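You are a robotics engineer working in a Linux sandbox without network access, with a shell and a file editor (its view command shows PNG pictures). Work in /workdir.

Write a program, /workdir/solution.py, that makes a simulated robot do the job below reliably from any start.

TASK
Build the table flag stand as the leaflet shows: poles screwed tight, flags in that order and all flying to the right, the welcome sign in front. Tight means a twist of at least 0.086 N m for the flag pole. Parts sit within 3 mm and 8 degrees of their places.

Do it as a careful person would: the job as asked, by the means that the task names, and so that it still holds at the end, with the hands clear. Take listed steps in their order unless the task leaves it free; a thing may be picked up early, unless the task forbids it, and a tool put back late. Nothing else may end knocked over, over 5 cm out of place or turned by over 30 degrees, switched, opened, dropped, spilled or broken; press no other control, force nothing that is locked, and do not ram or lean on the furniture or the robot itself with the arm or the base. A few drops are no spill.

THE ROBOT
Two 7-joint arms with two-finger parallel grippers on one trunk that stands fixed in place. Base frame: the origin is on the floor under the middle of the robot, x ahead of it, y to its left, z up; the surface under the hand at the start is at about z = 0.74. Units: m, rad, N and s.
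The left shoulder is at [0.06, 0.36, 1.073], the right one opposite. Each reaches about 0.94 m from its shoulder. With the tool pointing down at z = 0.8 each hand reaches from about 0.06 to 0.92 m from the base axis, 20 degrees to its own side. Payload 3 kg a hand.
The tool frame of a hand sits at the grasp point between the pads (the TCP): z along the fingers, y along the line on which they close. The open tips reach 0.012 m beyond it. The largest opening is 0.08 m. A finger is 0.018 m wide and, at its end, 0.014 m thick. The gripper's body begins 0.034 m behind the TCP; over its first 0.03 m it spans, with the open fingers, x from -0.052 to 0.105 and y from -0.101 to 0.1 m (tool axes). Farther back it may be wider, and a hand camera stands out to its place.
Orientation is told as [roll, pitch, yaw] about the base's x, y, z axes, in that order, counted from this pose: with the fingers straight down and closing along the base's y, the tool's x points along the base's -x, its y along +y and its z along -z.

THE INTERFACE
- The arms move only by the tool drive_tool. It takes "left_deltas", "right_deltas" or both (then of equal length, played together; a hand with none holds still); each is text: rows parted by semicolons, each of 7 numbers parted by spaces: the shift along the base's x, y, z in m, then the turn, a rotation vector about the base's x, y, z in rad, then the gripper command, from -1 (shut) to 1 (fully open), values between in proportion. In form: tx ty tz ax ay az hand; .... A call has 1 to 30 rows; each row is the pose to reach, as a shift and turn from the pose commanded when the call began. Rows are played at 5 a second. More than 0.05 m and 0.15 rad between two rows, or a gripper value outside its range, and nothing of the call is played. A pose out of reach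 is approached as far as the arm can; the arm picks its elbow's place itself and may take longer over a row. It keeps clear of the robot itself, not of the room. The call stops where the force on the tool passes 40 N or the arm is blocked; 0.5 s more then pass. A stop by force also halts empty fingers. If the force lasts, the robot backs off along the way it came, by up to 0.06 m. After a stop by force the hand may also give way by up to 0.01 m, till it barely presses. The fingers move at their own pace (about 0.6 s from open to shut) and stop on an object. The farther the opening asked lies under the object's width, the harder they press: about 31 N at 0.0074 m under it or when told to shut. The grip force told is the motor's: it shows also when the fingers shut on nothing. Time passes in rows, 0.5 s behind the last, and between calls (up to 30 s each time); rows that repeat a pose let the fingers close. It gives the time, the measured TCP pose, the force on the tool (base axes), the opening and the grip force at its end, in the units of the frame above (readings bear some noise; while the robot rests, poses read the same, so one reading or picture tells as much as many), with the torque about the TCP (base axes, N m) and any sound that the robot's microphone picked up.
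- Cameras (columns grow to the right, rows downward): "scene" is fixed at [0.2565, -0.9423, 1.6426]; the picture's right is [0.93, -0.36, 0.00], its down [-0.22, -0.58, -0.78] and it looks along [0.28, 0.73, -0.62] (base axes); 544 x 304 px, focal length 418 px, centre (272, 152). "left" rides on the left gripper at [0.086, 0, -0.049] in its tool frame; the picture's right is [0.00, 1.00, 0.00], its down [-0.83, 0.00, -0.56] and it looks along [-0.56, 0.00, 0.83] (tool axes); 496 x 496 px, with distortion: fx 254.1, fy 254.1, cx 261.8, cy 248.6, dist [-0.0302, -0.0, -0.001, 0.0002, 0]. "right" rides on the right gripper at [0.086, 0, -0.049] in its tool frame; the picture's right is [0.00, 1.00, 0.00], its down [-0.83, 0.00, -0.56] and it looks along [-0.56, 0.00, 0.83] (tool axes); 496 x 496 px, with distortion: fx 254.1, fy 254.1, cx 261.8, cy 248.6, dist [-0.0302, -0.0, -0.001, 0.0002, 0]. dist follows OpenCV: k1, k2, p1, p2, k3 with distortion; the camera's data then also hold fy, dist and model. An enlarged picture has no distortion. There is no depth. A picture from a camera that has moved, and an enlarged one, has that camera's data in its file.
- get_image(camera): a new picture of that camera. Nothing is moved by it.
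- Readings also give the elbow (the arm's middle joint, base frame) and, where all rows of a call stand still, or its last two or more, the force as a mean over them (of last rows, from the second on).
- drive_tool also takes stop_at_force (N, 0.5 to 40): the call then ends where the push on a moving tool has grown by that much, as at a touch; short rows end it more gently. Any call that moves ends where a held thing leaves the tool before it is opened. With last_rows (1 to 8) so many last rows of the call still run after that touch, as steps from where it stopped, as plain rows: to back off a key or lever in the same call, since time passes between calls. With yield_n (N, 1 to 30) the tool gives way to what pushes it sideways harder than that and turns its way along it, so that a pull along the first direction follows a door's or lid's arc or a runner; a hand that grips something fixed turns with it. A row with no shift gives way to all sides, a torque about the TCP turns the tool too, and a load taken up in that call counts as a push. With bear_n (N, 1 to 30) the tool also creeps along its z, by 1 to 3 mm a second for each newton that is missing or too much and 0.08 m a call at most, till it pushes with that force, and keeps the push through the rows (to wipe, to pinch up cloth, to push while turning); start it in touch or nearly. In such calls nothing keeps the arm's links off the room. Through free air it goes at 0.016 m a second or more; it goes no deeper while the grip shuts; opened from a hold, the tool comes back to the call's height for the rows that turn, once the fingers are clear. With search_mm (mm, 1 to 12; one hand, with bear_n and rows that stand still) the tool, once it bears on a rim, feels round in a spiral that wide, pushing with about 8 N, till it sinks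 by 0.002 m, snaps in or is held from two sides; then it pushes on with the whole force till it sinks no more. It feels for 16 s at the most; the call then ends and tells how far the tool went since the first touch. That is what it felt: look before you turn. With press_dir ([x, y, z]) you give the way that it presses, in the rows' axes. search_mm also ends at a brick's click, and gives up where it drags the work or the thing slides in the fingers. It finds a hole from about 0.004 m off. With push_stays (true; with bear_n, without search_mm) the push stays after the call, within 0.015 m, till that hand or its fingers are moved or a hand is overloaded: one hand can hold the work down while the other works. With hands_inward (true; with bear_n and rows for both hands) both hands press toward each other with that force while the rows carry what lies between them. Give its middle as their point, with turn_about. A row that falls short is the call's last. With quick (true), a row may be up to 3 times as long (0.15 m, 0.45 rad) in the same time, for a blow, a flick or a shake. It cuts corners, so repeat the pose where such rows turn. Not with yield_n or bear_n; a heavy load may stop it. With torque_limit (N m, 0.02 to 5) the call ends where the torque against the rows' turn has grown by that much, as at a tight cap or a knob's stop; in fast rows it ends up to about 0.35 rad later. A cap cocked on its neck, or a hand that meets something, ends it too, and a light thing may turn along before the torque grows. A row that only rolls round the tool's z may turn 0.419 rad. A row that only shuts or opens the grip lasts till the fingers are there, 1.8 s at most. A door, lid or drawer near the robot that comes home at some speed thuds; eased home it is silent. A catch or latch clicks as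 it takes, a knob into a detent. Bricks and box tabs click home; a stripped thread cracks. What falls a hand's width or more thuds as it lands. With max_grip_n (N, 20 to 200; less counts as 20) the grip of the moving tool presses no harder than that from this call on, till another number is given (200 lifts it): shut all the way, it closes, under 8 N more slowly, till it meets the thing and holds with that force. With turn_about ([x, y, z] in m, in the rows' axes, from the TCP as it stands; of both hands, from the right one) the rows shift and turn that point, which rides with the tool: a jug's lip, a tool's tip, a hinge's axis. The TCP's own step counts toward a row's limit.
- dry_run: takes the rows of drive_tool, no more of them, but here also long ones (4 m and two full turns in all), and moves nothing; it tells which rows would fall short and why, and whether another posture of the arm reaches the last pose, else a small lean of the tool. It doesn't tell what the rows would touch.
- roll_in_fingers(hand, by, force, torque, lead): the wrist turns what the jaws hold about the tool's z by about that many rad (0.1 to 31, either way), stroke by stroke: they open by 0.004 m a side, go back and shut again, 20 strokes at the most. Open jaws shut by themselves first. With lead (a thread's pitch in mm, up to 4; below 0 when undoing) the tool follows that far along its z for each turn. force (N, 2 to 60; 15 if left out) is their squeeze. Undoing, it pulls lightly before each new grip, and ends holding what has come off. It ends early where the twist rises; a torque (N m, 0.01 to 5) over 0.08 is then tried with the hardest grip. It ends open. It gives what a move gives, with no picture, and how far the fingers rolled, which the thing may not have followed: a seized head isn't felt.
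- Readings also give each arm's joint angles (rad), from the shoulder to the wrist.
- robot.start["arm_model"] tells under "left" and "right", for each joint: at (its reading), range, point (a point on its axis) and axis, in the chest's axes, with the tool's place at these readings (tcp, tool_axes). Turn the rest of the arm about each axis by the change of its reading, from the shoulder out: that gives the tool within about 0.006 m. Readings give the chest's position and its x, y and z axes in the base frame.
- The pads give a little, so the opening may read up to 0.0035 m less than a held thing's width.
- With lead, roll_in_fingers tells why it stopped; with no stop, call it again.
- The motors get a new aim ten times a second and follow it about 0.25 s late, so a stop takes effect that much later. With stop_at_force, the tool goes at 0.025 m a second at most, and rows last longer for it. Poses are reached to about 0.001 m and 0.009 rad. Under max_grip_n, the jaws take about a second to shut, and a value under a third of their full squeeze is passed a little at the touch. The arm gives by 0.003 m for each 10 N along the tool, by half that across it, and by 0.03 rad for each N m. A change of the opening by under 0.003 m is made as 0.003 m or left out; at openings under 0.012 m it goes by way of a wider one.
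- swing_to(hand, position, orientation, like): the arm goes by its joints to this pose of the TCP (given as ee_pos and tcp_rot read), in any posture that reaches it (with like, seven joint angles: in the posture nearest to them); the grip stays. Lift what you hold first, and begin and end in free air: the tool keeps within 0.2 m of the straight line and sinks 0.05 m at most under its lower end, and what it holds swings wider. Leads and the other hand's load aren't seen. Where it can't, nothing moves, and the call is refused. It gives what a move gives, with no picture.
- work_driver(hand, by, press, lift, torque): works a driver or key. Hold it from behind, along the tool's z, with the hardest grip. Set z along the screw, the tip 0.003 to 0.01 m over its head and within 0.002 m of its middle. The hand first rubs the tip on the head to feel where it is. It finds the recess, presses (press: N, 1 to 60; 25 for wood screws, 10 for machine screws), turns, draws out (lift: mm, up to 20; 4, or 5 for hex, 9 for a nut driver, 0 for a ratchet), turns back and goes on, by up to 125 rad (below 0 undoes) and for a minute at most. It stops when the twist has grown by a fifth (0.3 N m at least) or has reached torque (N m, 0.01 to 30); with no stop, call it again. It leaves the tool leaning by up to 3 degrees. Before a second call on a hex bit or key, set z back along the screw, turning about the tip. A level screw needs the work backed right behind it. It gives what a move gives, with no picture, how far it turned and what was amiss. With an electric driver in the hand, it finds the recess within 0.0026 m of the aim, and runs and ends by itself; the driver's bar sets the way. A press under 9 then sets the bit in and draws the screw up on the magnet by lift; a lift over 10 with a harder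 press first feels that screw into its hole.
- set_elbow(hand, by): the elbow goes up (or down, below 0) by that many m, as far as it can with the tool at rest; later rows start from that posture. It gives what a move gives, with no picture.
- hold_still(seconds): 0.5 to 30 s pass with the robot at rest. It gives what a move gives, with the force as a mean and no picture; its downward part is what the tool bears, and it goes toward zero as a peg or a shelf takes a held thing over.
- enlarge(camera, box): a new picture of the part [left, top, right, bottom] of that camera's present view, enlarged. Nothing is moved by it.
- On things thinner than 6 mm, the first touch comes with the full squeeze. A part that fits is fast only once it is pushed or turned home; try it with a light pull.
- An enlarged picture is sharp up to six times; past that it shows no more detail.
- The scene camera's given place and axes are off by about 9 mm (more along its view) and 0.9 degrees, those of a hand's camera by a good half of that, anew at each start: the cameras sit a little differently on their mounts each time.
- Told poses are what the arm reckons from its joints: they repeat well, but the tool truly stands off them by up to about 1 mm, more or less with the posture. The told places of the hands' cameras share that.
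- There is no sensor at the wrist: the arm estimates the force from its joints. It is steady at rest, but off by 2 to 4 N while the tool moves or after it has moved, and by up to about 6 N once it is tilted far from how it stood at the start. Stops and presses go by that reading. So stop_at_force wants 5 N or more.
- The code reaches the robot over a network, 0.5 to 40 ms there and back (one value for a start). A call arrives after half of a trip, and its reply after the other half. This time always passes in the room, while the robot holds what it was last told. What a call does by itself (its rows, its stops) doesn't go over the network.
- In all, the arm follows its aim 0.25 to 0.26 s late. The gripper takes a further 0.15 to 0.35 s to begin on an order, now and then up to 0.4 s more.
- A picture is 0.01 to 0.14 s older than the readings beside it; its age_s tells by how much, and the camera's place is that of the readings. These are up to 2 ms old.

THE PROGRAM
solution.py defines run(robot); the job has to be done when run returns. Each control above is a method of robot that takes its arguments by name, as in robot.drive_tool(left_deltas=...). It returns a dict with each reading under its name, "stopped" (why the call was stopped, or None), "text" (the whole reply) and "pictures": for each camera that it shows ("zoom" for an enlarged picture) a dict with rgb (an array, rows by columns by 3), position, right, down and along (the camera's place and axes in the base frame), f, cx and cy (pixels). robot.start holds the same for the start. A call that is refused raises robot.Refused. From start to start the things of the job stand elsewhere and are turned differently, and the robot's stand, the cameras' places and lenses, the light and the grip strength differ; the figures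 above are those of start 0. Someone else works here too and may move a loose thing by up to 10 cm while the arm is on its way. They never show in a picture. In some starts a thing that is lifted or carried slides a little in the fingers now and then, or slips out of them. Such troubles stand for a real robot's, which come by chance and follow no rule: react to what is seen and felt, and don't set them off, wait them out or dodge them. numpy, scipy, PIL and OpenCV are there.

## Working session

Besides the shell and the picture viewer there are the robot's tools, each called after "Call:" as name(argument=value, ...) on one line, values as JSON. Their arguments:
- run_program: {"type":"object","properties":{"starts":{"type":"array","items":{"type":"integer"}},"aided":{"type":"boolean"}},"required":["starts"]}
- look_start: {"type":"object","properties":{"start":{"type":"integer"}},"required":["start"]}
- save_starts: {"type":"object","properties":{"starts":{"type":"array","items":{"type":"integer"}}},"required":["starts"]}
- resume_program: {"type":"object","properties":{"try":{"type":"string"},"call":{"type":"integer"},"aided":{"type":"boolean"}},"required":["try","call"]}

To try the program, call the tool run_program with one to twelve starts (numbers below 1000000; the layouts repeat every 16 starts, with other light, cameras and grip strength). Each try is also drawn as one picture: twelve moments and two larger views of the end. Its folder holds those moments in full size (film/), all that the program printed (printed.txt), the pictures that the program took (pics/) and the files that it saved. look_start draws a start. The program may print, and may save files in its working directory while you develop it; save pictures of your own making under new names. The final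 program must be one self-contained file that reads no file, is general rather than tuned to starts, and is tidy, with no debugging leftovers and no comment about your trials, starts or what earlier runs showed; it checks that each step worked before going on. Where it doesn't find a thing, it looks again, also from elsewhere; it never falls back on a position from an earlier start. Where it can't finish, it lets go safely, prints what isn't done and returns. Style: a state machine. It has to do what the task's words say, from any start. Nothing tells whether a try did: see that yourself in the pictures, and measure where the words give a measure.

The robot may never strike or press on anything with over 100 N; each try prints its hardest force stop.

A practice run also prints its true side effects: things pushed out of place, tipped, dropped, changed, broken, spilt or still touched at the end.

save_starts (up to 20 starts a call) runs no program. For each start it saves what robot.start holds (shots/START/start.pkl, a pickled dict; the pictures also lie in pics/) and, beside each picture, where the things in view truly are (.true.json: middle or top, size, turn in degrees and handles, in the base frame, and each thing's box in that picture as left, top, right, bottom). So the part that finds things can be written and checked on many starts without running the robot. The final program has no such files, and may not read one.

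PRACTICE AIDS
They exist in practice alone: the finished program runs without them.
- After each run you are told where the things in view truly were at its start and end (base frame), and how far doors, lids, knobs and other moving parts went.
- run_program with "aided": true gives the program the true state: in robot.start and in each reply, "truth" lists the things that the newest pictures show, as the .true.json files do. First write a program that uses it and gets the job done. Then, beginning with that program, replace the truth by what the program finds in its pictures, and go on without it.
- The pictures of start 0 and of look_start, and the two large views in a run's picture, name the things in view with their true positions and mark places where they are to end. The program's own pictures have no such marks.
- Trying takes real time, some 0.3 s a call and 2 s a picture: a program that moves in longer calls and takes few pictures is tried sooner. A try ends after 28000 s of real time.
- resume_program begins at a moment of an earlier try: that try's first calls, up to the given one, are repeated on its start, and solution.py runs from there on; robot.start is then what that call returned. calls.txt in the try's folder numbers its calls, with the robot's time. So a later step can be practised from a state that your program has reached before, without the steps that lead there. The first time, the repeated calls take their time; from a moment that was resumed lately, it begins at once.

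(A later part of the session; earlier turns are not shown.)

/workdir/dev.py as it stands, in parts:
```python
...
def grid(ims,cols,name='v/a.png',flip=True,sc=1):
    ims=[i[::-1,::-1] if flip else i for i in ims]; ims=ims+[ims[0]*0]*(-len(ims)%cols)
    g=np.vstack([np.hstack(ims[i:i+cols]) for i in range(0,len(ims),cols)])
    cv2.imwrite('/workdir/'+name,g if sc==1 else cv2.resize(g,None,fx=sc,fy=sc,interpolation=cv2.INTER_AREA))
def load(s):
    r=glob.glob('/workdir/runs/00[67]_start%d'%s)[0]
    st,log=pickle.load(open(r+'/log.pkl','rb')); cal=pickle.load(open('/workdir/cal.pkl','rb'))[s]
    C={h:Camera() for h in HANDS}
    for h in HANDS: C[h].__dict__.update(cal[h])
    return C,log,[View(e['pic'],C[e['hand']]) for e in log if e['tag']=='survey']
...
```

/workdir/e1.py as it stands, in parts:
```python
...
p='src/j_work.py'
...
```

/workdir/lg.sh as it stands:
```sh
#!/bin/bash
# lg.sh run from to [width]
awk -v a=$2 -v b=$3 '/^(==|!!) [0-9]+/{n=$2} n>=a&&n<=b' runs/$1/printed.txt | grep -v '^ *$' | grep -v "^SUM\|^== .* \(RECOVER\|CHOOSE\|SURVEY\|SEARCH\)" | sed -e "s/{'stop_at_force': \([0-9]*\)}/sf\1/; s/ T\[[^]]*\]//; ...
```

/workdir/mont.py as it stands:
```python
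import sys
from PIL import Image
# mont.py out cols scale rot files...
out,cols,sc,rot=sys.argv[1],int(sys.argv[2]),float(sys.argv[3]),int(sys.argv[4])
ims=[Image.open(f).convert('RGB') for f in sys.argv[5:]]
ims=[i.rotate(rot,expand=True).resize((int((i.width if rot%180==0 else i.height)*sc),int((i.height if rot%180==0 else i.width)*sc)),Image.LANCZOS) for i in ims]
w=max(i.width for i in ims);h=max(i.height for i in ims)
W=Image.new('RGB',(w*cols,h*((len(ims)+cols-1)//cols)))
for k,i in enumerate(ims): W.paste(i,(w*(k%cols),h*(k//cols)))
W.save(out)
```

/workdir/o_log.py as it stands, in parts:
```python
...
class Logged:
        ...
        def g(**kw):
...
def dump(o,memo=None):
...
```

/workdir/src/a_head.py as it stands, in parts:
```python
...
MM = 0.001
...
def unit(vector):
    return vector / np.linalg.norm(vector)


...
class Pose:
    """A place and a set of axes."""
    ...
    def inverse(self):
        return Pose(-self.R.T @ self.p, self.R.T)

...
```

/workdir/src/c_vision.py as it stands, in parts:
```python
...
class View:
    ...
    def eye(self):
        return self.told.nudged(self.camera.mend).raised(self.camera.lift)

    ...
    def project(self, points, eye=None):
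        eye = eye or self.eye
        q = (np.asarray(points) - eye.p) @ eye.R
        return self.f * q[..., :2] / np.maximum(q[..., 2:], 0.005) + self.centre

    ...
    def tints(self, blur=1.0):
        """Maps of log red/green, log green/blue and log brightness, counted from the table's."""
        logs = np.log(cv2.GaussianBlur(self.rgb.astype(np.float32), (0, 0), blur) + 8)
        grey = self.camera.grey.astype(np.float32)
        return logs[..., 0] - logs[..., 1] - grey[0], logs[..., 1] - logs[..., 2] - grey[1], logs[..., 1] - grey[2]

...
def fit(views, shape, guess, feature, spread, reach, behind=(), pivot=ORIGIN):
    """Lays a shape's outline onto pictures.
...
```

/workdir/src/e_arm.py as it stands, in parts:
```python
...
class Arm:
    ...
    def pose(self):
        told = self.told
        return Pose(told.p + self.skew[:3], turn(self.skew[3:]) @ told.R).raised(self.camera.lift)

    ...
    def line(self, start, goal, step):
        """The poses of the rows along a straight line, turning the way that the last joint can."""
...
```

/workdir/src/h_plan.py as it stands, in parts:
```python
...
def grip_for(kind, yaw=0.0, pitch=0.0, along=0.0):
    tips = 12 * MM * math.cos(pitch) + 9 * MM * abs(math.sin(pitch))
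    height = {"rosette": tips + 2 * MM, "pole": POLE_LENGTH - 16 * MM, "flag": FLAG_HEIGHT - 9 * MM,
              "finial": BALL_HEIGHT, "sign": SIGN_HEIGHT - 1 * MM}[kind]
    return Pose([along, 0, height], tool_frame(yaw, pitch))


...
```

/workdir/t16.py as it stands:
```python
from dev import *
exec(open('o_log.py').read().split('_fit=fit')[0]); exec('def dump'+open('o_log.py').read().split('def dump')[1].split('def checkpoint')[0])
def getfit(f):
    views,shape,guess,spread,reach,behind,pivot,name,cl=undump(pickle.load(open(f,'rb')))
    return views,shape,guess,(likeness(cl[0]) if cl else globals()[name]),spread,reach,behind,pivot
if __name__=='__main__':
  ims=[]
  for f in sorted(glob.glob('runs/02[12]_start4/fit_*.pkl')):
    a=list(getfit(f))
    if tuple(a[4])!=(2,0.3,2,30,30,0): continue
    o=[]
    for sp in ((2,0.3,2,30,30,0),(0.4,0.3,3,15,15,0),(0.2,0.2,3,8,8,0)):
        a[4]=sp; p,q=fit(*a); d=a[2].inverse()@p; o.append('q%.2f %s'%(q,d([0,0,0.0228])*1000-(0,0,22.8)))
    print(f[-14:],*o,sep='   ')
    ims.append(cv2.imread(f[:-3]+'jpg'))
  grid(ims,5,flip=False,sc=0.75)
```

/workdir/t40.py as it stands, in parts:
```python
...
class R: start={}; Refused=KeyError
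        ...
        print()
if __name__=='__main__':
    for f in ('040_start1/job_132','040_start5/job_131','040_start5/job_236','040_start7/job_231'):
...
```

```bash
cd /workdir && ./lg.sh 045_start44 655 900 170 | grep -v text: ; ./lg.sh 045_start37 720 790 170 | grep -v text:; python mont.py v/m.png 3 0.95 0 runs/045_start39/fit_655_183.jpg runs/045_start44/fit_674_*.jpg runs/045_start44/fit_703_*.jpg runs/045_start39/fit_655_182.jpg
```

```text
!! 674 FIT: a sign is not where it was expected ['slot_in', 'measure']
== 676 FIT t1579 w2050
  fit_681_152 q0.95 d[ 0.08 -0.17 -0.08] r[ 0.  0. -0.]
  fit_681_153 q0.74 d[-0.84 -4.1   0.16] r[-13.   0.   1.]
  #684 drive l n6 sf8 p[537.7, 182.1, 795.5] F[0.3, 1.8, 4.2] op2.2 g38  
  fit_685_154 q0.99 d[ 0.07  0.28 -0.09] r[0. 0. 0.]
  fit_685_155 q0.59 d[-0.13  3.12  0.06] r[-12.  -0.  -5.]
  #690 drive l n6 sf8 p[542.1, 180.8, 794.5] F[2.4, 1.1, 2.9] op2.2 g39  
  fit_691_156 q0.99 d[ 0.35 -0.42 -0.14] r[0. 0. 0.]
  fit_691_157 q0.54 d[-2.31  0.49 -0.  ] r[21.  0. -1.]
  #694 drive l n6 sf8 p[542.7, 183.4, 795.0] F[-0.6, -0.1, 3.9] op2.2 g39  
  fit_695_158 q0.98 d[-0.21  0.28 -0.1 ] r[ 0.  0. -0.]
  fit_695_159 q0.59 d[-2.43  0.39  0.01] r[14.  0. -1.]
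  #702 drive l n6 sf8 p[543.6, 185.3, 794.5] F[1.6, 0.4, 4.8] op2.2 g39  
  fit_703_160 q0.98 d[-0.41  0.23 -0.09] r[ 0.  0. -0.]
  fit_703_161 q0.10 d[2.39 2.21 0.01] r[18.  0.  0.]
!! 703 FIT: a sign is not where it was expected ['slot_in', 'measure']
== 705 PUT_DOWN t1616 w2103
  #710 drive l n14 sf8 p[412.7, -70.8, 778.6] F[-1.5, 1.4, 1.5] op2.2 g39  
  #711 drive l n5 sf8 p[412.7, -70.8, 775.2] F[-0.6, 1.7, 2.9] op2.2 g39  
  #712 drive l n1 sf11 p[412.7, -70.8, 775.0] F[-0.6, 1.5, 4.1] op2.2 g39  
== 717 TAKE t1642 w2134 sign 4 left 3.4 [ 0.  0. 35.] tilt 0  
  #721 drive l n6 sf9 p[412.3, -70.4, 774.7] F[-0.4, 1.7, 1.6] op14.1 g0  
== 723 FIT t1651 w2142
  fit_728_162 q0.99 d[-0.06 -0.05 -0.07] r[ 0.  0. -0.]
  fit_728_163 q0.63 d[-2.79 -4.41  0.16] r[-20.   0.   0.]
  #731 drive l n6 sf8 p[536.7, 179.4, 795.4] F[-0.5, 2.0, 1.0] op2.2 g39  
  fit_732_164 q0.99 d[ 0.15  0.11 -0.09] r[0. 0. 0.]
  fit_732_165 q0.57 d[-2.87  3.48  0.02] r[-4. -0. -6.]
  #736 drive l n6 sf8 p[541.4, 180.9, 794.8] F[3.0, 0.8, 5.9] op2.2 g39  
  fit_737_166 q0.99 d[ 0.08 -0.05 -0.08] r[0. 0. 0.]
  fit_737_167 q0.49 d[-2.88  0.4   0.01] r[17.  0. -1.]
!! 737 FIT: a sign is not where it was expected ['slot_in', 'measure']
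== 739 FIT t1677 w2178
  fit_744_168 q0.96 d[ 0.05 -0.21 -0.08] r[0. 0. 0.]
  fit_744_169 q0.85 d[ 0.39 -3.44  0.15] r[-5.  0. -0.]
  #751 drive l n6 sf8 p[538.9, 180.8, 796.7] F[1.5, 0.4, 6.4] op2.2 g39  
  fit_752_170 q0.98 d[-0.09  0.4  -0.08] r[ 0.  0. -0.]
  fit_752_171 q0.52 d[-0.8   3.2   0.06] r[-8.  0. -7.]
  #757 drive l n6 sf8 p[543.6, 179.9, 796.8] F[-1.0, 1.6, 2.4] op2.2 g40 stop5 force on the tool changed  
  fit_758_172 q0.96 d[-0.03 -0.49 -0.1 ] r[0. 0. 0.]
  fit_758_173 q0.56 d[-3.6   0.84  0.01] r[24.  0. -1.]
  #762 drive l n6 sf8 p[545.1, 183.0, 796.8] F[-1.0, -0.1, 2.6] op2.2 g39 stop6 force on the tool changed  
  fit_763_174 q0.99 d[-0.08  0.24 -0.08] r[ 0.  0. -0.]
  fit_763_175 q0.53 d[2.32 3.09 0.06] r[17.  0.  0.]
  #770 drive l n6 sf8 p[545.8, 179.8, 795.8] F[-2.2, 0.2, 6.1] op2.2 g40 stop6 force on the tool changed  
  fit_771_176 q0.95 d[ 0.28 -0.11 -0.11] r[ 0.  0. -0.]
  fit_771_177 q0.55 d[-2.99  0.04  0.07] r[ 1. -0.  1.]
  #777 drive l n6 sf8 p[547.2, 183.2, 795.9] F[-1.7, 1.5, 5.9] op2.2 g39 stop6 force on the tool changed  
!! 777 FIT: the sign does not find the slot ['slot_in']
== 779 PUT_DOWN t1726 w2266
  #784 drive l n13 sf8 p[410.5, -70.9, 779.8] F[0.3, 1.9, 1.8] op2.2 g40  
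  #785 drive l n6 sf8 p[410.2, -71.1, 777.8] F[-0.1, 1.8, 2.8] op2.2 g39 stop6 force on the tool changed  
  #786 drive l n4 sf11 p[410.4, -71.2, 777.8] F[-1.3, 3.5, 9.7] op2.2 g40  
== 792 TAKE t1753 w2298 sign 4 left 4.3 [ 0.  0. 35.] tilt 0  
  #796 drive l n6 sf9 p[410.8, -71.9, 775.1] F[-1.0, 1.5, 1.1] op14.1 g0  
== 798 FIT t1762 w2306
  fit_803_178 q0.97 d[-0.15  0.04 -0.07] r[ 0.  0. -0.]
  fit_803_179 q0.61 d[-1.84 -4.58  0.18] r[-25.  -0.   1.]
  #810 drive l n6 sf8 p[537.4, 178.7, 796.2] F[1.1, -0.2, 0.0] op2.2 g39  
  fit_811_180 q0.95 d[ 0.3  -0.15 -0.12] r[ 0.  0. -0.]
  fit_811_181 q0.60 d[-2.92  3.32  0.03] r[-2. -0. -6.]
  #818 drive l n6 sf8 p[541.7, 180.0, 794.8] F[0.6, -0.2, 3.4] op2.2 g39  
  fit_819_182 q0.98 d[-0.05  0.17 -0.11] r[0. 0. 0.]
  fit_819_183 q0.50 d[-2.41  0.81  0.02] r[21.  0. -2.]
!! 819 FIT: a sign is not where it was expected ['slot_in', 'measure']
== 821 FIT t1794 w2350
  fit_826_184 q0.99 d[-0.29 -0.13 -0.07] r[0. 0. 0.]
  fit_826_185 q0.78 d[-1.42 -3.8   0.14] r[-7.  0.  2.]
  #829 drive l n6 sf8 p[538.5, 182.5, 795.3] F[0.3, 0.4, 2.9] op2.2 g39  
  fit_830_186 q0.98 d[-0.04  0.16 -0.09] r[0. 0. 0.]
  fit_830_187 q0.64 d[0.14 3.21 0.06] r[-11.  -0.  -6.]
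  #834 drive l n6 sf8 p[542.1, 181.1, 794.8] F[2.1, -0.5, 3.3] op2.2 g40  
  fit_835_188 q0.99 d[-0.05  0.18 -0.09] r[0. 0. 0.]
  fit_835_189 q0.60 d[-2.37  0.54 -0.  ] r[18.  0. -0.]
  #840 drive l n6 sf8 p[542.9, 183.3, 795.0] F[0.6, -0.8, 4.9] op2.2 g39  
  fit_841_190 q0.99 d[-0.02 -0.34 -0.09] r[0. 0. 0.]
  fit_841_191 q0.57 d[-2.61  0.49  0.  ] r[16.  0. -1.]
  #848 drive l n6 sf8 p[543.6, 185.6, 795.2] F[3.6, 1.4, 5.9] op2.2 g40  
  fit_849_192 q0.98 d[ 0.33 -0.17 -0.12] r[ 0.  0. -0.]
  fit_849_193 q0.68 d[-2.39  0.2  -0.  ] r[ 3. -0.  1.]
  #855 drive l n6 sf8 p[545.3, 187.4, 794.7] F[2.2, 0.0, 6.0] op2.2 g39  
!! 855 FIT: the sign does not find the slot ['slot_in']
== 857 PUT_DOWN t1838 w2406
  #860 drive l n14  p[395.9, -63.9, 851.5] F[-1.3, 0.6, 2.8] op0.0 g30 stop11 held thing left the tool; {'heard': 'thud'}
!! 860 PUT_DOWN: the part has slipped out of the left hand ['put_down', 'travel', 'follow', 'play', 'call']
  locate 901 sign [ 0.42 -0.05  0.74] (array([ 0.4 , -0.06,  0.74]), 0)
== 722 FIT t1634 w2199
  fit_727_128 q0.91 d[-0.13  0.31 -0.03] r[-0. -0.  0.]
  fit_727_129 q0.98 d[-1.04  1.   -0.02] r[-2.  0.  1.]
  #733 drive r n6 sf8 p[472.7, 214.8, 796.1] F[-2.2, 0.3, 0.3] op2.2 g25  
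  fit_734_130 q0.94 d[ 0.12  0.01 -0.03] r[ 0. -0. -0.]
  fit_734_131 q0.98 d[ 0.85 -0.06  0.02] r[ 8. -0.  0.]
  #737 drive r n6 sf8 p[473.3, 216.3, 796.7] F[-3.3, 1.1, 0.2] op2.2 g25  
  fit_738_132 q0.94 d[-0.13 -0.15 -0.04] r[-0. -0. -0.]
  fit_738_133 q1.00 d[-0.62  0.17 -0.  ] r[-1. -0. -1.]
  #741 drive r n6 sf8 p[472.8, 215.4, 796.0] F[-3.6, 0.7, 0.4] op2.2 g25  
  fit_742_134 q0.99 d[-0.04  0.08 -0.04] r[ 0. -0.  0.]
  fit_742_135 q0.96 d[ 1.31 -0.03  0.02] r[ 3. -0.  0.]
  #746 drive r n6 sf8 p[473.1, 216.6, 796.2] F[-2.0, 0.4, 0.5] op2.2 g25  
  fit_747_136 q0.98 d[-0.02  0.14 -0.02] r[ 0. -0. -0.]
  fit_747_137 q0.99 d[-1.32 -0.25  0.01] r[ 1. -0. -1.]
  #750 drive r n6 sf8 p[473.3, 215.9, 796.6] F[-3.0, 0.7, 1.0] op2.2 g24  
!! 750 FIT: the sign does not find the slot ['slot_in']
== 752 FIT t1674 w2253
  fit_757_138 q0.94 d[ 0.13 -0.05 -0.02] r[-0. -0.  0.]
  fit_757_139 q0.90 d[ 0.28  0.25 -0.01] r[-0.  0.  1.]
  #764 drive r n6 sf8 p[472.9, 216.2, 796.3] F[-2.8, 0.3, -0.3] op2.2 g25  
  fit_765_140 q0.98 d[ 0.22 -0.06 -0.02] r[ 0. -0. -0.]
  fit_765_141 q0.99 d[-0.27  0.23 -0.  ] r[-2. -0. -1.]
  #767 drive r n22 sf15 p[489.5, 212.7, 811.4] F[-1.3, 0.9, 0.5] op14.4 g0  
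  #768 drive r n5 sf15 p[489.3, 212.8, 811.4] F[-1.4, 0.7, 0.5] op14.4 g0  
== 769 CHECK t1703 w2290
  fit_770_142 q0.69 d[-0.5  -0.15 -0.03] r[-0.  0.  0.]
  fit_770_143 q0.80 d[-1.82 -0.02 -0.95] r[-33.  -0.  -1.]
check sign 4 -0.9 -0.1
== 770 REVISIT t1703 w2291
== 773 CHECK t1712 w2297
  fit_776_144 q0.93 d[-0.89  0.4  -1.27] r[  1.  19. -23.]
  fit_776_145 q0.26 d[-0.9   0.56 -2.8 ] r[ 6. 11. 52.]
  fit_776_146 q0.23 d[-0.47  0.6   1.15] r[  3.   4. -34.]
  fit_776_147 q0.21 d[-1.01  0.23 -1.46] r[-2. 12. 20.]
  fit_776_148 q0.19 d[-0.48  0.86 -0.23] r[  9.   7. -20.]
check flag 3 -0.6 -0.7
== 776 REVISIT t1715 w2302
== 777 CHECK t1719 w2304
  fit_780_149 q0.92 d[-0.49 -0.17  0.33] r[ 6. 16.  8.]
  fit_780_150 q0.26 d[-0.01 -0.05  1.73] r[ 6.  8. 57.]
  fit_780_151 q0.24 d[-0.29 -0.22 -2.05] r[  3.  11. -30.]
  fit_780_152 q0.20 d[-0.14 -0.3   0.5 ] r[-3. 11. 16.]
  fit_780_153 q0.21 d[-0.27 -0.24  0.71] r[ 4. 10. -0.]
check flag 2 0.4 0.8
== 780 REVISIT t1722 w2309
== 785 CHECK t1733 w2317
  fit_788_154 q0.98 d[-0.76  1.16 -0.04] r[-0. 17. -2.]
check flag 1 -0.1 -0.7
== 788 REVISIT t1736 w2322
== 789 CHECK t1739 w2324
  fit_792_155 q0.99 d[-0.89  0.52 -0.43] r[ 5. 19.  3.]
check flag 0 -0.3 0.4
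```

View /workdir/v/m.png

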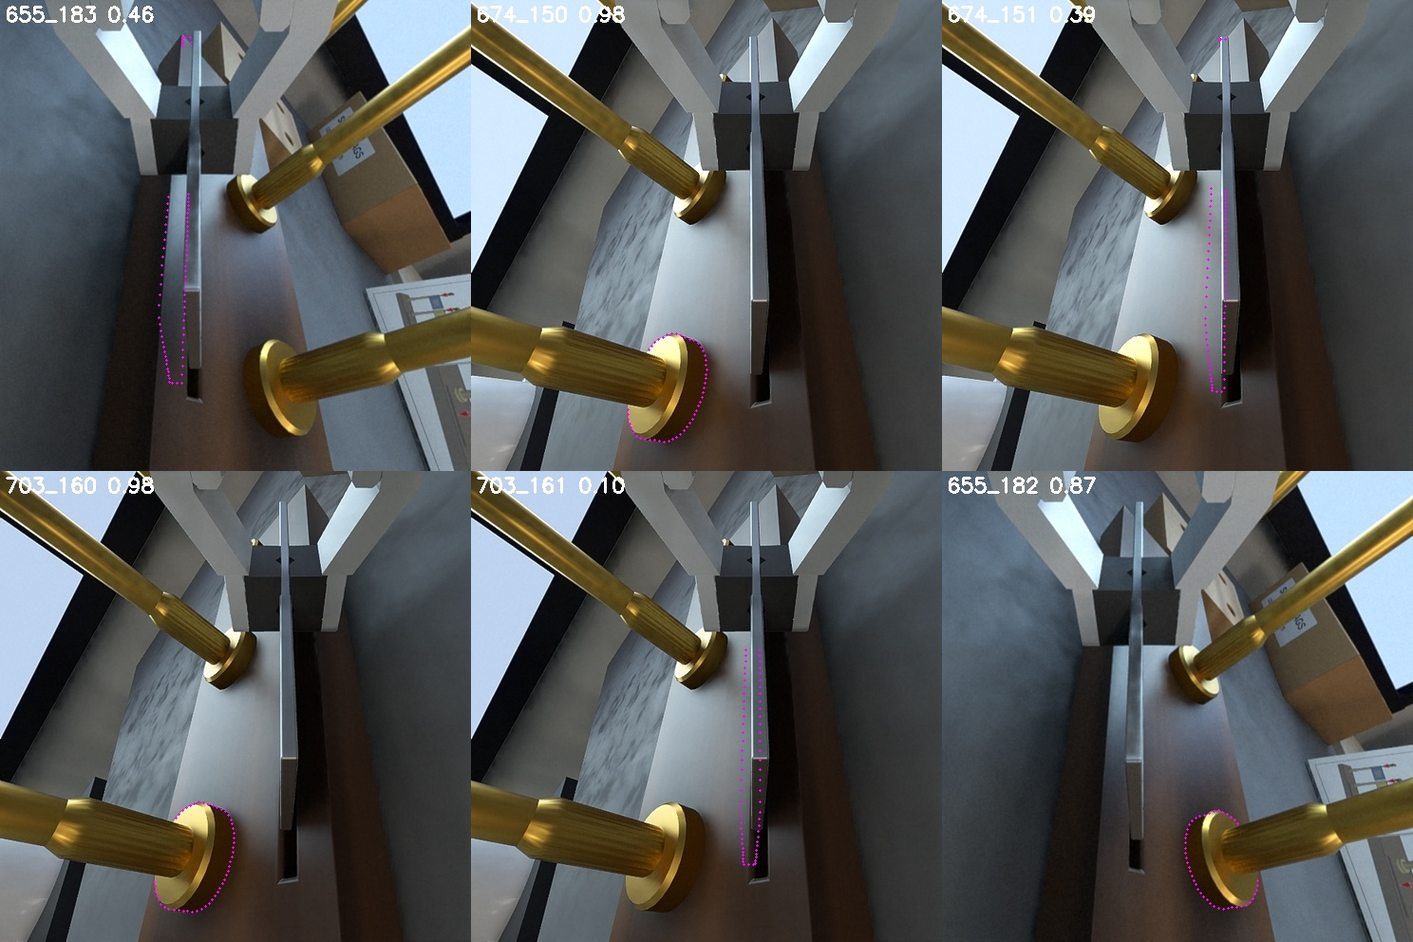

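```bash
cd /workdir && cat > t68.py <<'E'
from t40 import *
import os
def data():
    if not os.path.exists('v/signfits.pkl'):
        out=[]
        for f in sorted(glob.glob('runs/04[45]_*/fit_*.pkl'),key=lambda f:(f.split('/')[1],int(f[:-4].split('_')[-1]))):
            d=pickle.load(open(f,'rb'))
            if tuple(d[3])==(5,0.5,0.3,10,3,3): out.append(f)
        pickle.dump(out,open('v/signfits.pkl','wb'))
    return pickle.load(open('v/signfits.pkl','rb'))
def nominal(view,guess):
    """the sign centred in the pads"""
    t=view.tool; g=guess.inverse()@t
    return t@grip_for('sign',0 if g.R[1,1]>0 else math.pi).inverse()
def strip(view,pose,half=9):
    """the picture straightened along the sign's near end: top face from x=35 on, then down the end face and beyond"""
    s=np.sign(pose.inverse()(view.eye.p)[0])
    a,b=view.project(pose(MM*np.array([(s*40,0,36),(s*70,0,0)])))
    d=unit(b-a); n=np.array([-d[1],d[0]])
    u,v=np.meshgrid(np.linspace(-22,22,66),np.linspace(0,np.linalg.norm(b-a),330))
    px=np.float32(a+v[...,None]*d+u[...,None]*n)
    im=cv2.remap(view.rgb[...,::-1].copy(),px,None,cv2.INTER_CUBIC)
    def mark(p,col,side):
        for c in view.project(p(MM*np.array([(s*60,0,36),(s*60,0,0)]))):
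            y=int(round((c-a)@d/np.linalg.norm(b-a)*329)); x=33+(c-a)@n*1.5; cv2.line(im,(int(x+side*14),y),(int(x+side*26),y),col,1)
    return im,mark
if __name__=='__main__':
    F=data(); print(len(F)); ims=[]
    for f in F:
        a=getfit(f); v=a[0][0]; p0=nominal(v,a[2]); p,q=fit(*a)
        im,mark=strip(v,p0); mark(p,(255,0,255),1); mark(p0,(0,255,0),-1)
        cv2.putText(im,f.split('/')[1][-2:]+' '+f.split('_')[-2],(1,10),0,0.4,(0,255,255)); ims.append(im)
    grid(ims,24,flip=False)
E
python t68.py
```

```text
67
```

View /workdir/v/a.png

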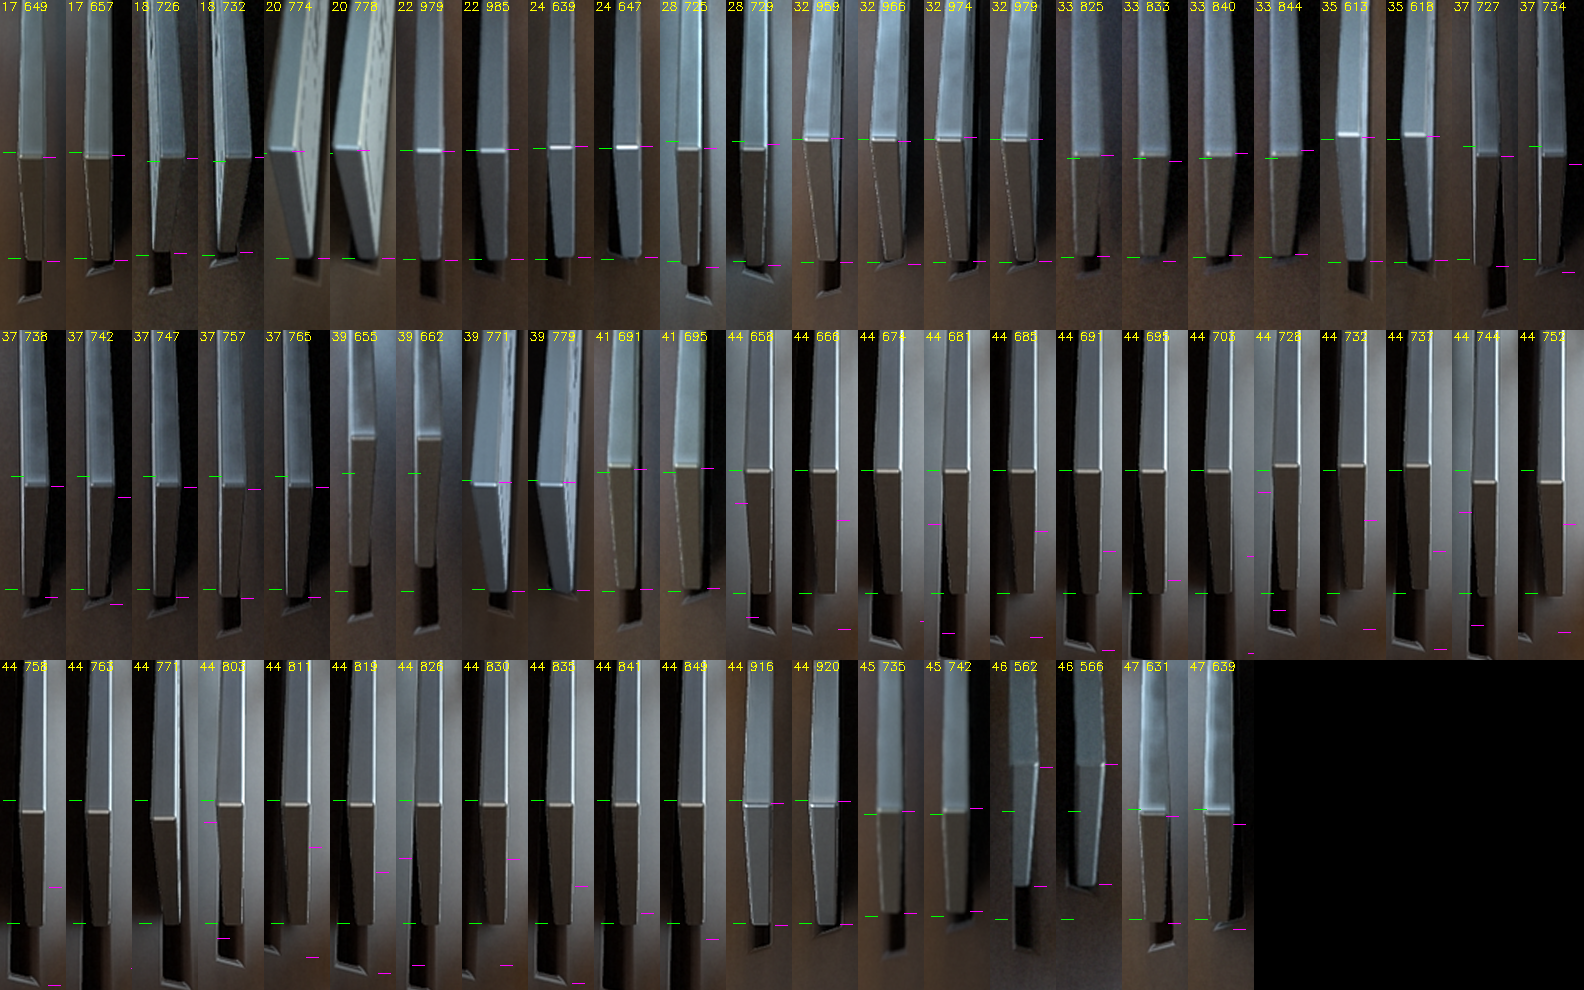

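```bash
cd /workdir && cat > t69.py <<'E'
from t68 import *
def edge_on_sign(view, pose, wz=0.02):
    near = math.copysign(60, pose.inverse()(view.eye.p)[0])
    slope = np.dstack([cv2.Sobel(tint, -1, 0, 1) for tint in view.tints()]) / 8
    x, z = np.meshgrid(np.arange(-8, 8, 0.1), np.arange(-10, 2, 0.25))
    score = -wz * np.abs(z) - 0.01 * np.abs(x)
    for corner, weight in (((near, 0, 36), 1.0), ((near, 0, 0), 0.6), ((-near, 0, 36), 0.6)):
        steps = [cv2.remap(slope, np.float32(view.project(pose(MM * (corner + np.dstack([x, 0 * x + y, z]))))), None, cv2.INTER_CUBIC) for y in (-0.7, 0, 0.7)]
        step = np.linalg.norm(np.mean(steps, 0), axis=2)
        score += weight * step / (step + 0.05)
    best = score.argmax()
    return pose @ Pose(MM * np.array([x.flat[best], 0, z.flat[best]])), score.max()
if __name__=='__main__':
    F=data(); ims=[]; far=[]
    for f in F:
        a=getfit(f); v=a[0][0]; p0=nominal(v,a[2]); p,q=edge_on_sign(v,p0); old=fit(*a)[0]
        im,mark=strip(v,p0); mark(p,(255,0,255),1); mark(p0,(0,255,0),-1)
        n=f.split('/')[1][-2:]+' '+f.split('_')[-2]
        s=np.sign(p0.inverse()(v.eye.p)[0]); c=v.project(p(MM*np.array([-s*60,0,36])))
        fi=cv2.getRectSubPix(v.rgb[...,::-1].copy(),(22,30),tuple(map(float,c))); fi=cv2.resize(fi[::-1,::-1],(66,90),interpolation=cv2.INTER_CUBIC); cv2.line(fi,(50,45),(66,45),(255,0,255))
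        im=np.vstack([fi,im[90:]])
        cv2.putText(im,n,(1,10),0,0.4,(0,255,255)); ims.append(im)
        d=p0.inverse()(p.p)*1000; print(n,'x%.1f z%.1f s%.2f old%.1f'%(d[0],d[2],q,p0.inverse()(old.p)[0]*1000),end=' | ')
    grid(ims,24,flip=False)
E
python t69.py
```

```text
17 649 x1.0 z0.8 s1.73 old0.5 | 17 657 x1.2 z0.8 s1.63 old0.2 | 18 726 x-0.0 z0.8 s1.78 old-0.4 | 18 732 x-0.1 z0.5 s1.56 old-0.5 | 20 774 x-0.4 z1.0 s1.76 old-0.1 | 20 778 x0.4 z-0.5 s1.57 old-0.1 | 22 979 x-0.3 z0.0 s1.75 old-0.2 | 22 985 x-0.3 z0.0 s1.74 old-0.2 | 24 639 x0.1 z0.5 s1.46 old0.6 | 24 647 x0.1 z-0.5 s1.73 old0.5 | 28 725 x-0.1 z-1.8 s1.75 old-1.1 | 28 729 x-0.1 z-1.8 s1.69 old-0.7 | 32 959 x-0.1 z-0.5 s1.77 old-0.1 | 32 966 x-0.1 z-0.5 s1.55 old0.2 | 32 974 x-0.1 z-0.5 s1.76 old-0.2 | 32 979 x0.2 z-0.2 s1.81 old-0.3 | 33 825 x0.2 z0.7 s1.70 old0.0 | 33 833 x0.1 z0.8 s1.48 old0.7 | 33 840 x0.2 z0.7 s1.71 old-0.1 | 33 844 x0.4 z1.0 s1.53 old-0.4 | 35 613 x-0.2 z0.8 s1.64 old0.3 | 35 618 x0.2 z-0.0 s1.84 old0.4 | 37 727 x1.1 z-0.2 s1.58 old0.8 | 37 734 x1.1 z-0.3 s1.61 old1.6 | 37 738 x1.1 z-0.3 s1.79 old0.9 | 37 742 x0.8 z-0.5 s1.71 old1.9 | 37 747 x1.1 z-0.3 s1.79 old0.9 | 37 757 x1.1 z-0.3 s1.80 old1.0 | 37 765 x1.2 z-0.3 s1.79 old0.9 | 39 655 x-3.1 z1.2 s1.69 old-0.1 | 39 662 x-3.2 z1.0 s1.70 old0.8 | 39 771 x-0.7 z-0.0 s1.82 old-0.4 | 39 779 x-0.7 z-0.0 s1.61 old-0.2 | 41 691 x-0.2 z0.5 s1.82 old-0.2 | 41 695 x-0.4 z0.3 s1.75 old-0.1 | 44 658 x-0.1 z-0.5 s1.78 old-4.0 | 44 666 x0.1 z-0.8 s1.55 old-5.7 | 44 674 x-0.2 z-0.2 s1.62 old-4.4 | 44 681 x-0.1 z-0.5 s1.70 old-6.4 | 44 685 x-0.0 z-0.5 s1.47 old-7.0 | 44 691 x-0.1 z-0.5 s1.57 old-8.9 | 44 695 x0.0 z-0.5 s1.50 old-11.4 | 44 703 x-0.1 z-0.5 s1.64 old-9.2 | 44 728 x0.5 z-0.2 s1.74 old-2.9 | 44 732 x0.4 z0.0 s1.47 old-5.8 |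 44 737 x0.4 z-0.0 s1.44 old-8.6 | 44 744 x0.5 z-3.5 s1.56 old-5.3 | 44 752 x0.7 z-3.8 s1.56 old-6.3 | 44 758 x0.4 z-3.2 s1.41 old-9.6 | 44 763 x0.4 z-3.2 s1.56 old-7.2 | 44 771 x1.8 z-7.0 s1.28 old-10.4 | 44 803 x-0.3 z-0.8 s1.74 old-2.4 | 44 811 x-0.4 z-0.5 s1.42 old-5.3 | 44 819 x-0.1 z-1.0 s1.39 old-7.7 | 44 826 x-0.3 z-0.7 s1.60 old-6.7 | 44 830 x-0.2 z-0.8 s1.50 old-6.7 | 44 835 x-0.2 z-0.8 s1.42 old-9.3 | 44 841 x-0.4 z-0.5 s1.45 old-11.6 | 44 849 x-0.4 z-0.5 s1.54 old-14.0 | 44 916 x0.7 z-0.2 s1.76 old0.3 | 44 920 x0.9 z-0.0 s1.81 old0.1 | 45 735 x-0.1 z0.3 s1.77 old-0.6 | 45 742 x-0.1 z0.3 s1.76 old-0.8 | 46 562 x4.7 z0.8 s1.33 old5.3 | 46 566 x5.6 z-0.8 s1.24 old5.6 | 47 631 x0.6 z-0.3 s1.77 old0.4 | 47 639 x0.6 z-0.3 s1.61 old1.4 | 
```

View /workdir/v/a.png

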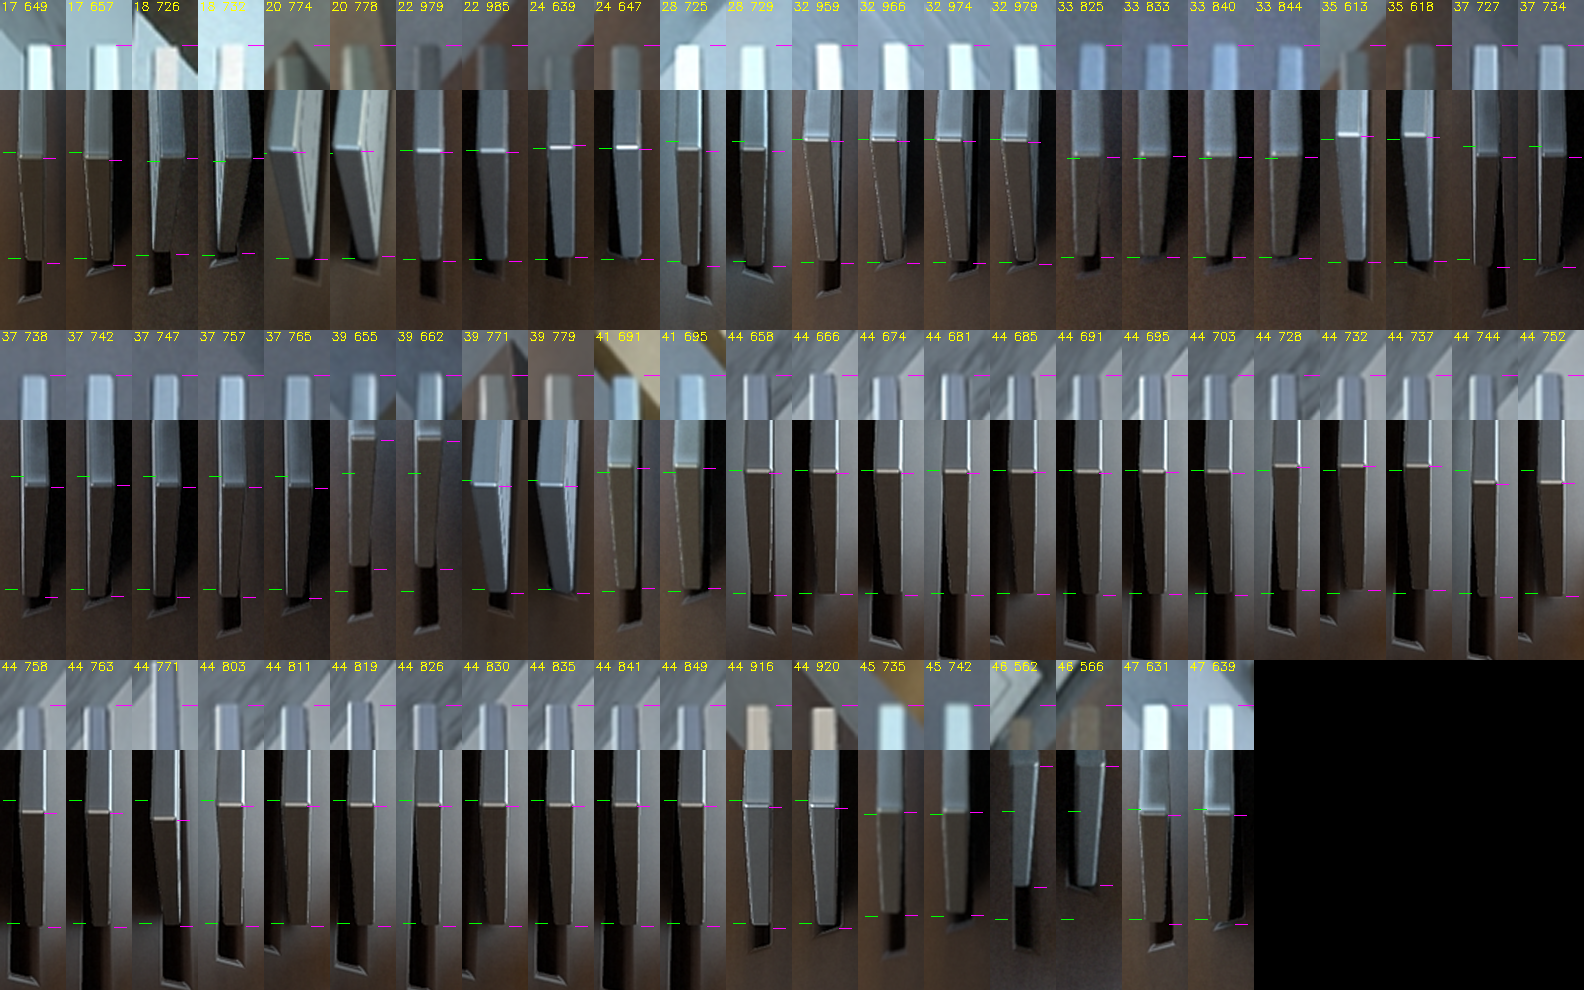

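```bash
cd /workdir && ./lg.sh 045_start45 620 745 170 | grep -v "text:\|fit_687"; echo; ./lg.sh 045_start39 718 775 170 | grep -v "text:"; echo; ./lg.sh 045_start32 845 960 170 | grep -v "text:\|fit_9[01]"; echo; ./lg.sh 045_start47 505 540 170 | grep -v "text:"; echo;  ./lg.sh 045_start37 385 450 250 | grep -v "text:\|fit_"
```

```text
== 620 CHECK t1473 w1859
  fit_623_113 q0.98 d[0.25 0.07 0.08] r[-0. -2.  0.]
check finial 0 0.1 0.0
== 623 TAKE t1476 w1864 sign None right 1.5 [ 0.  0. 39.] tilt 15  
  #631 drive r n5 sf9 p[653.0, -19.0, 784.4] F[0.9, 1.2, 1.0] op14.1 g0  
== 633 PUT_DOWN t1495 w1878
  #638 drive r n11 sf8 p[439.8, 0.4, 783.4] F[0.4, 1.2, -0.5] op2.3 g22  
  #639 drive r n5 sf8 p[439.9, 0.5, 779.2] F[-0.3, 1.3, 0.2] op2.3 g23  
!! 644 PUT_DOWN: a sign is not where it was expected ['put_down', 'sight', 'measure']
  locate 687 sign [0.46 0.   0.74] (array([0.44, 0.  , 0.74]), 89)
   B sign  None [0.462, -0.002, 0.742] 84 lean 89 
== 687 PICK_UP t1575 w1968 sign None left 2.3 [ -0.02 -10.5   18.  ] tilt 1 w36 
  fit_691_116 q1.00 d[0.16 0.15 0.62] r[ 1. -0.  2.]
  #693 drive l n5 sf9 p[459.4, 0.9, 758.0] F[-1.1, -2.1, 2.7] op46.0 g0  
  #694 drive l n9 sf7 p[459.1, 0.3, 752.7] F[-4.1, -0.8, 7.6] op45.6 g0  
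== 700 HAND_OVER t1600 w1990
  #707 drive r n5 sf9 p[444.3, -15.8, 914.5] F[0.1, 1.8, -0.4] op14.1 g0  
  #708 drive r n7 sf7 p[445.0, -13.4, 907.7] F[1.0, 1.0, 0.8] op14.1 g0  
  #711 drive l n9 sf12 p[456.6, 50.3, 887.3] F[-0.4, -2.7, -0.6] op44.8 g0  
== 712 PUT_DOWN t1632 w2032
  #717 drive r n20 sf8 p[412.7, 28.3, 784.4] F[0.2, 1.4, 0.1] op2.3 g24  
  #718 drive r n6 sf8 p[412.3, 28.3, 779.4] F[1.4, 0.5, 0.2] op2.3 g23  
== 723 TAKE t1658 w2062 sign 4 right 1.6 [ 0.  0. 35.] tilt 0  
  #728 drive r n6 sf9 p[439.9, 1.3, 775.5] F[1.3, 1.8, -0.4] op13.7 g0  
== 730 FIT t1673 w2075
  fit_735_117 q0.89 d[ 0.64 -0.38 -0.02] r[ 0. -0. -0.]
  fit_735_118 q1.00 d[-0.35  0.28 -0.  ] r[-1.  0. -0.]
  #741 drive r n6 sf8 p[564.5, 262.4, 794.2] F[-1.6, 2.7, 4.4] op2.7 g23  
  fit_742_119 q0.90 d[-0.09 -0.55 -0.06] r[ 0. -0. -0.]
  fit_742_120 q1.00 d[ 0.22 -0.08  0.01] r[ 4. -0. -0.]
  #744 drive r n22 sf15 p[580.8, 260.7, 809.8] F[0.2, 1.7, 1.0] op14.4 g0  
  #745 drive r n6 sf15 p[581.8, 260.9, 810.0] F[1.2, 2.2, 0.3] op14.4 g0  

== 718 PICK_UP t1681 w2173 sign None left 2.6 [-0.  10.5 18. ] tilt 0 w36 
  fit_722_188 q1.00 d[ 0.47 -0.05 -0.19] r[ 1.  1. -0.]
  #725 drive l n5 sf9 p[423.1, 3.5, 758.3] F[-0.3, 1.2, -0.2] op45.8 g0  
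  #726 drive l n9 sf7 p[423.0, 3.5, 752.6] F[0.6, 0.6, 0.9] op45.8 g0 stop9 force on the tool changed  
== 730 HAND_OVER t1707 w2194
  #739 drive r n5 sf9 p[457.6, -16.9, 913.7] F[0.8, 0.9, -1.6] op14.3 g0  
  #740 drive r n7 sf7 p[456.4, -14.3, 907.9] F[1.5, 0.1, -2.8] op14.3 g0  
  #743 drive l n9 sf12 p[443.4, 51.0, 887.4] F[-1.3, -1.3, -0.6] op44.8 g0  
== 744 PUT_DOWN t1743 w2242
  #749 drive r n21 sf8 p[468.2, -28.1, 784.2] F[-2.0, 2.0, -1.1] op2.4 g32  
  #750 drive r n5 sf8 p[468.2, -28.0, 780.7] F[-1.5, 1.3, -1.3] op2.4 g33  
  #751 drive r n1 sf11 p[468.1, -28.1, 780.2] F[-1.2, 1.8, -0.6] op2.4 g32  
== 756 TAKE t1769 w2273 sign 4 left 1.4 [ 0.  0. 35.] tilt 0  
  #764 drive l n6 sf9 p[439.6, 0.2, 775.0] F[-0.3, 0.4, 0.0] op13.6 g0  
== 766 FIT t1793 w2291
  fit_771_189 q0.95 d[-0.05 -1.17 -0.03] r[-0. -0. -0.]
  fit_771_190 q0.97 d[ 0.07 -0.31 -0.04] r[ 0.  0. -0.]
  #778 drive l n6 sf8 p[568.8, 213.5, 793.5] F[-1.4, 2.0, 0.3] op2.4 g32  
  fit_779_191 q0.97 d[-0.03  0.05 -0.04] r[-0. -0.  0.]
  fit_779_192 q1.00 d[0.22 0.02 0.09] r[3. 0. 4.]
  #781 drive l n22 sf15 p[585.3, 214.4, 808.5] F[-1.0, 0.6, -1.1] op14.3 g0  
  #782 drive l n5 sf15 p[585.4, 214.4, 808.7] F[-1.1, 0.7, -0.9] op14.3 g0  

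== 847 CHECK t1860 w2452
  fit_850_319 q0.99 d[ 0.69  0.67 -0.23] r[19.  0. -0.]
check finial 0 -0.2 0.0
== 850 TAKE t1863 w2455 sign 4 left 1.4 [ 0.  0. 35.] tilt 0  
  #856 drive l n6 sf9 p[348.5, -0.4, 773.5] F[2.4, 0.8, 2.5] op14.0 g0  
  #858 drive l n4  p[348.8, -0.5, 793.9] F[0.3, 0.4, 1.3] op0.0 g26 stop4 held thing left the tool;  
!! 858 TAKE: the part has slipped out of the left hand ['take', 'move', 'follow', 'play', 'call']
  locate 901 sign [0.34 0.   0.74] (array([ 0.35, -0.  ,  0.74]), 88)
   B sign  None [0.329, 0.002, 0.742] -85 lean 88 
== 901 PICK_UP t1933 w2523 sign None right 2.3 [  0.03 -10.5   18.  ] tilt 2 w36 
  #909 drive r n5 sf9 p[332.8, 0.1, 758.8] F[0.2, 0.1, 0.0] op45.8 g0  
  #910 drive r n9 sf7 p[332.7, -0.3, 751.7] F[-0.1, -1.4, 2.6] op45.6 g0  
== 916 HAND_OVER t1962 w2544
  #924 drive l n5 sf9 p[456.7, 15.3, 911.9] F[1.7, 1.5, 3.5] op13.0 g0  
  #925 drive l n6 sf7 p[456.6, 12.5, 906.4] F[1.9, 1.8, 2.4] op13.0 g0  
  #928 drive r n9 sf12 p[443.6, -50.3, 887.3] F[2.7, -0.7, -5.0] op44.8 g0  
== 929 PUT_DOWN t1995 w2580
  #936 drive l n21 sf8 p[429.5, -39.0, 782.8] F[0.3, -0.7, 2.3] op2.2 g33  
  #937 drive l n5 sf8 p[429.3, -39.1, 778.2] F[0.1, -0.6, 3.3] op2.2 g33  
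== 942 TAKE t2026 w2611 sign 4 right 1.4 [ 0. -0. 35.] tilt 0  
  #950 drive r n6 sf9 p[439.4, -0.0, 774.3] F[0.6, -0.5, 0.1] op13.8 g0  
== 954 FIT t2050 w2631
  fit_959_323 q1.00 d[ 0.88  0.29 -0.04] r[ 0. -0.  0.]
  fit_959_324 q0.82 d[ 0.04  0.44 -0.15] r[ 3. -1. -0.]
  #965 drive r n6 sf8 p[534.6, 45.5, 793.5] F[-0.2, -2.1, 0.4] op2.2 g33  
  fit_966_325 q0.98 d[-0.24  0.   -0.09] r[ 0. -0. -0.]
  fit_966_326 q0.94 d[ 0.51 -0.53  0.01] r[-3.  1. -1.]
  #973 drive r n6 sf8 p[534.7, 46.7, 794.5] F[0.7, -2.2, 1.5] op2.2 g33  
  fit_974_327 q0.98 d[-0.49 -0.35 -0.14] r[ 0. -0.  0.]
  fit_974_328 q0.97 d[-0.55 -0.03 -0.12] r[ 3. -0.  1.]
  #978 drive r n6 sf8 p[534.5, 45.6, 793.7] F[0.3, -2.8, -0.9] op2.2 g33  
  fit_979_329 q0.98 d[ 0.31  0.37 -0.1 ] r[ 0. -0. -0.]
  fit_979_330 q0.94 d[-0.27  0.11 -0.04] r[-3.  0.  0.]
  #981 drive r n22 sf15 p[550.7, 46.6, 809.3] F[1.8, -2.7, -0.5] op14.4 g0  
  #982 drive r n5 sf15 p[551.0, 46.5, 809.8] F[1.5, -3.0, -0.5] op14.4 g0  

== 506 CHECK t1311 w1805
  fit_509_85 q0.79 d[0.25 0.84 0.03] r[20. 28.  0.]
check finial 3 0.0 0.0
== 509 TAKE t1314 w1811 finial 2 left 1.9 [ 0.   0.  22.8] tilt 0  
  fit_515_86 q0.97 d[ 0.14 -0.02  0.02] r[0. 0. 0.]
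  #517 drive l n7 sf9 p[439.4, -90.1, 763.4] F[0.1, 1.8, 0.7] op30.3 g0  
  fit_521_87 q0.00 d[0. 0. 0.] r[0. 0. 0.]
  fit_521_88 q0.00 d[0. 0. 0.] r[0. 0. 0.]
  fit_521_89 q0.00 d[0. 0. 0.] r[0. 0. 0.]
!! 521 TAKE: the finial has shifted in the fingers ['take', 'check_load', 'fit_load']
== 523 FIT t1339 w1831
  fit_528_90 q1.00 d[-0.05 -0.2   0.43] r[-4.  5. -0.]
  fit_528_91 q0.89 d[ 0.9  -0.15 -0.01] r[ 0.  0. -6.]
  fit_528_92 q1.00 d[-0.4   0.76 -0.  ] r[0. 0. 0.]
  #531 drive l n8 sf7 p[573.0, -98.9, 979.6] F[0.3, 1.4, 1.1] op15.0 g24  
  #532 drive l n10 {'bear_n': 20} p[573.6, -99.9, 974.0] F[-3.1, 2.2, 19.0] op15.0 g24  
== 535 CHECK t1358 w1854
  fit_538_93 q0.95 d[-0.06  0.66 -0.17] r[ 2. -5. -0.]
check finial 2 -0.2 0.0
== 538 TAKE t1361 w1860 finial 1 left 1.9 [ 0.   0.  22.8] tilt 0  
  fit_542_94 q0.98 d[0.12 0.07 0.01] r[-0. -0. -0.]
  #544 drive l n7 sf9 p[440.8, -0.7, 762.3] F[-0.2, 1.8, 3.2] op32.0 g0  
  fit_547_95 q1.00 d[-0.23 -0.42 -0.01] r[-11.   8.   0.]

== 387 FIT t978 w1446
  #393 drive l n8 sf7 p[562.1, 353.9, 951.9] F[-3.3, 1.6, 1.8] op5.6 g24 stop8 force on the tool changed  
  #394 roll_ l n1 {'by': 31, 'force': 30, 'torque': 0.1, 'lead': 1.0} p[560.7, 353.5, 949.6] F[-1.7, 1.2, 1.0] op12.6 g0  {'fingers rolled': 17.977, 'strokes': 7}
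  #395 roll_ l n1 {'by': 31, 'force': 30, 'torque': 0.1, 'lead': 1.0} p[561.5, 353.7, 948.6] F[0.2, 1.5, 0.5] op12.6 g0 it turns too hard, or the strokes slip, at about 0.09 N m {'fingers rolled': 7.243, 'strokes': 5}
!! 395 FIT: the pole could not be spun (it turns too hard, or the strokes slip, at about 0.09 N m) ['drive_home', 'spin']
== 422 REVISIT t1128 w1649
== 427 CHECK t1142 w1656
check pole 0 -0.0 0.0
== 430 TIGHTEN t1144 w1660
== 445 TAKE t1173 w1688 green 3 right 2.2 [ 0.  0. 47.] tilt 0  
  #453 drive r n8 sf9 p[690.4, 51.1, 806.4] F[-1.8, -0.9, 0.8] op24.4 g0  
```

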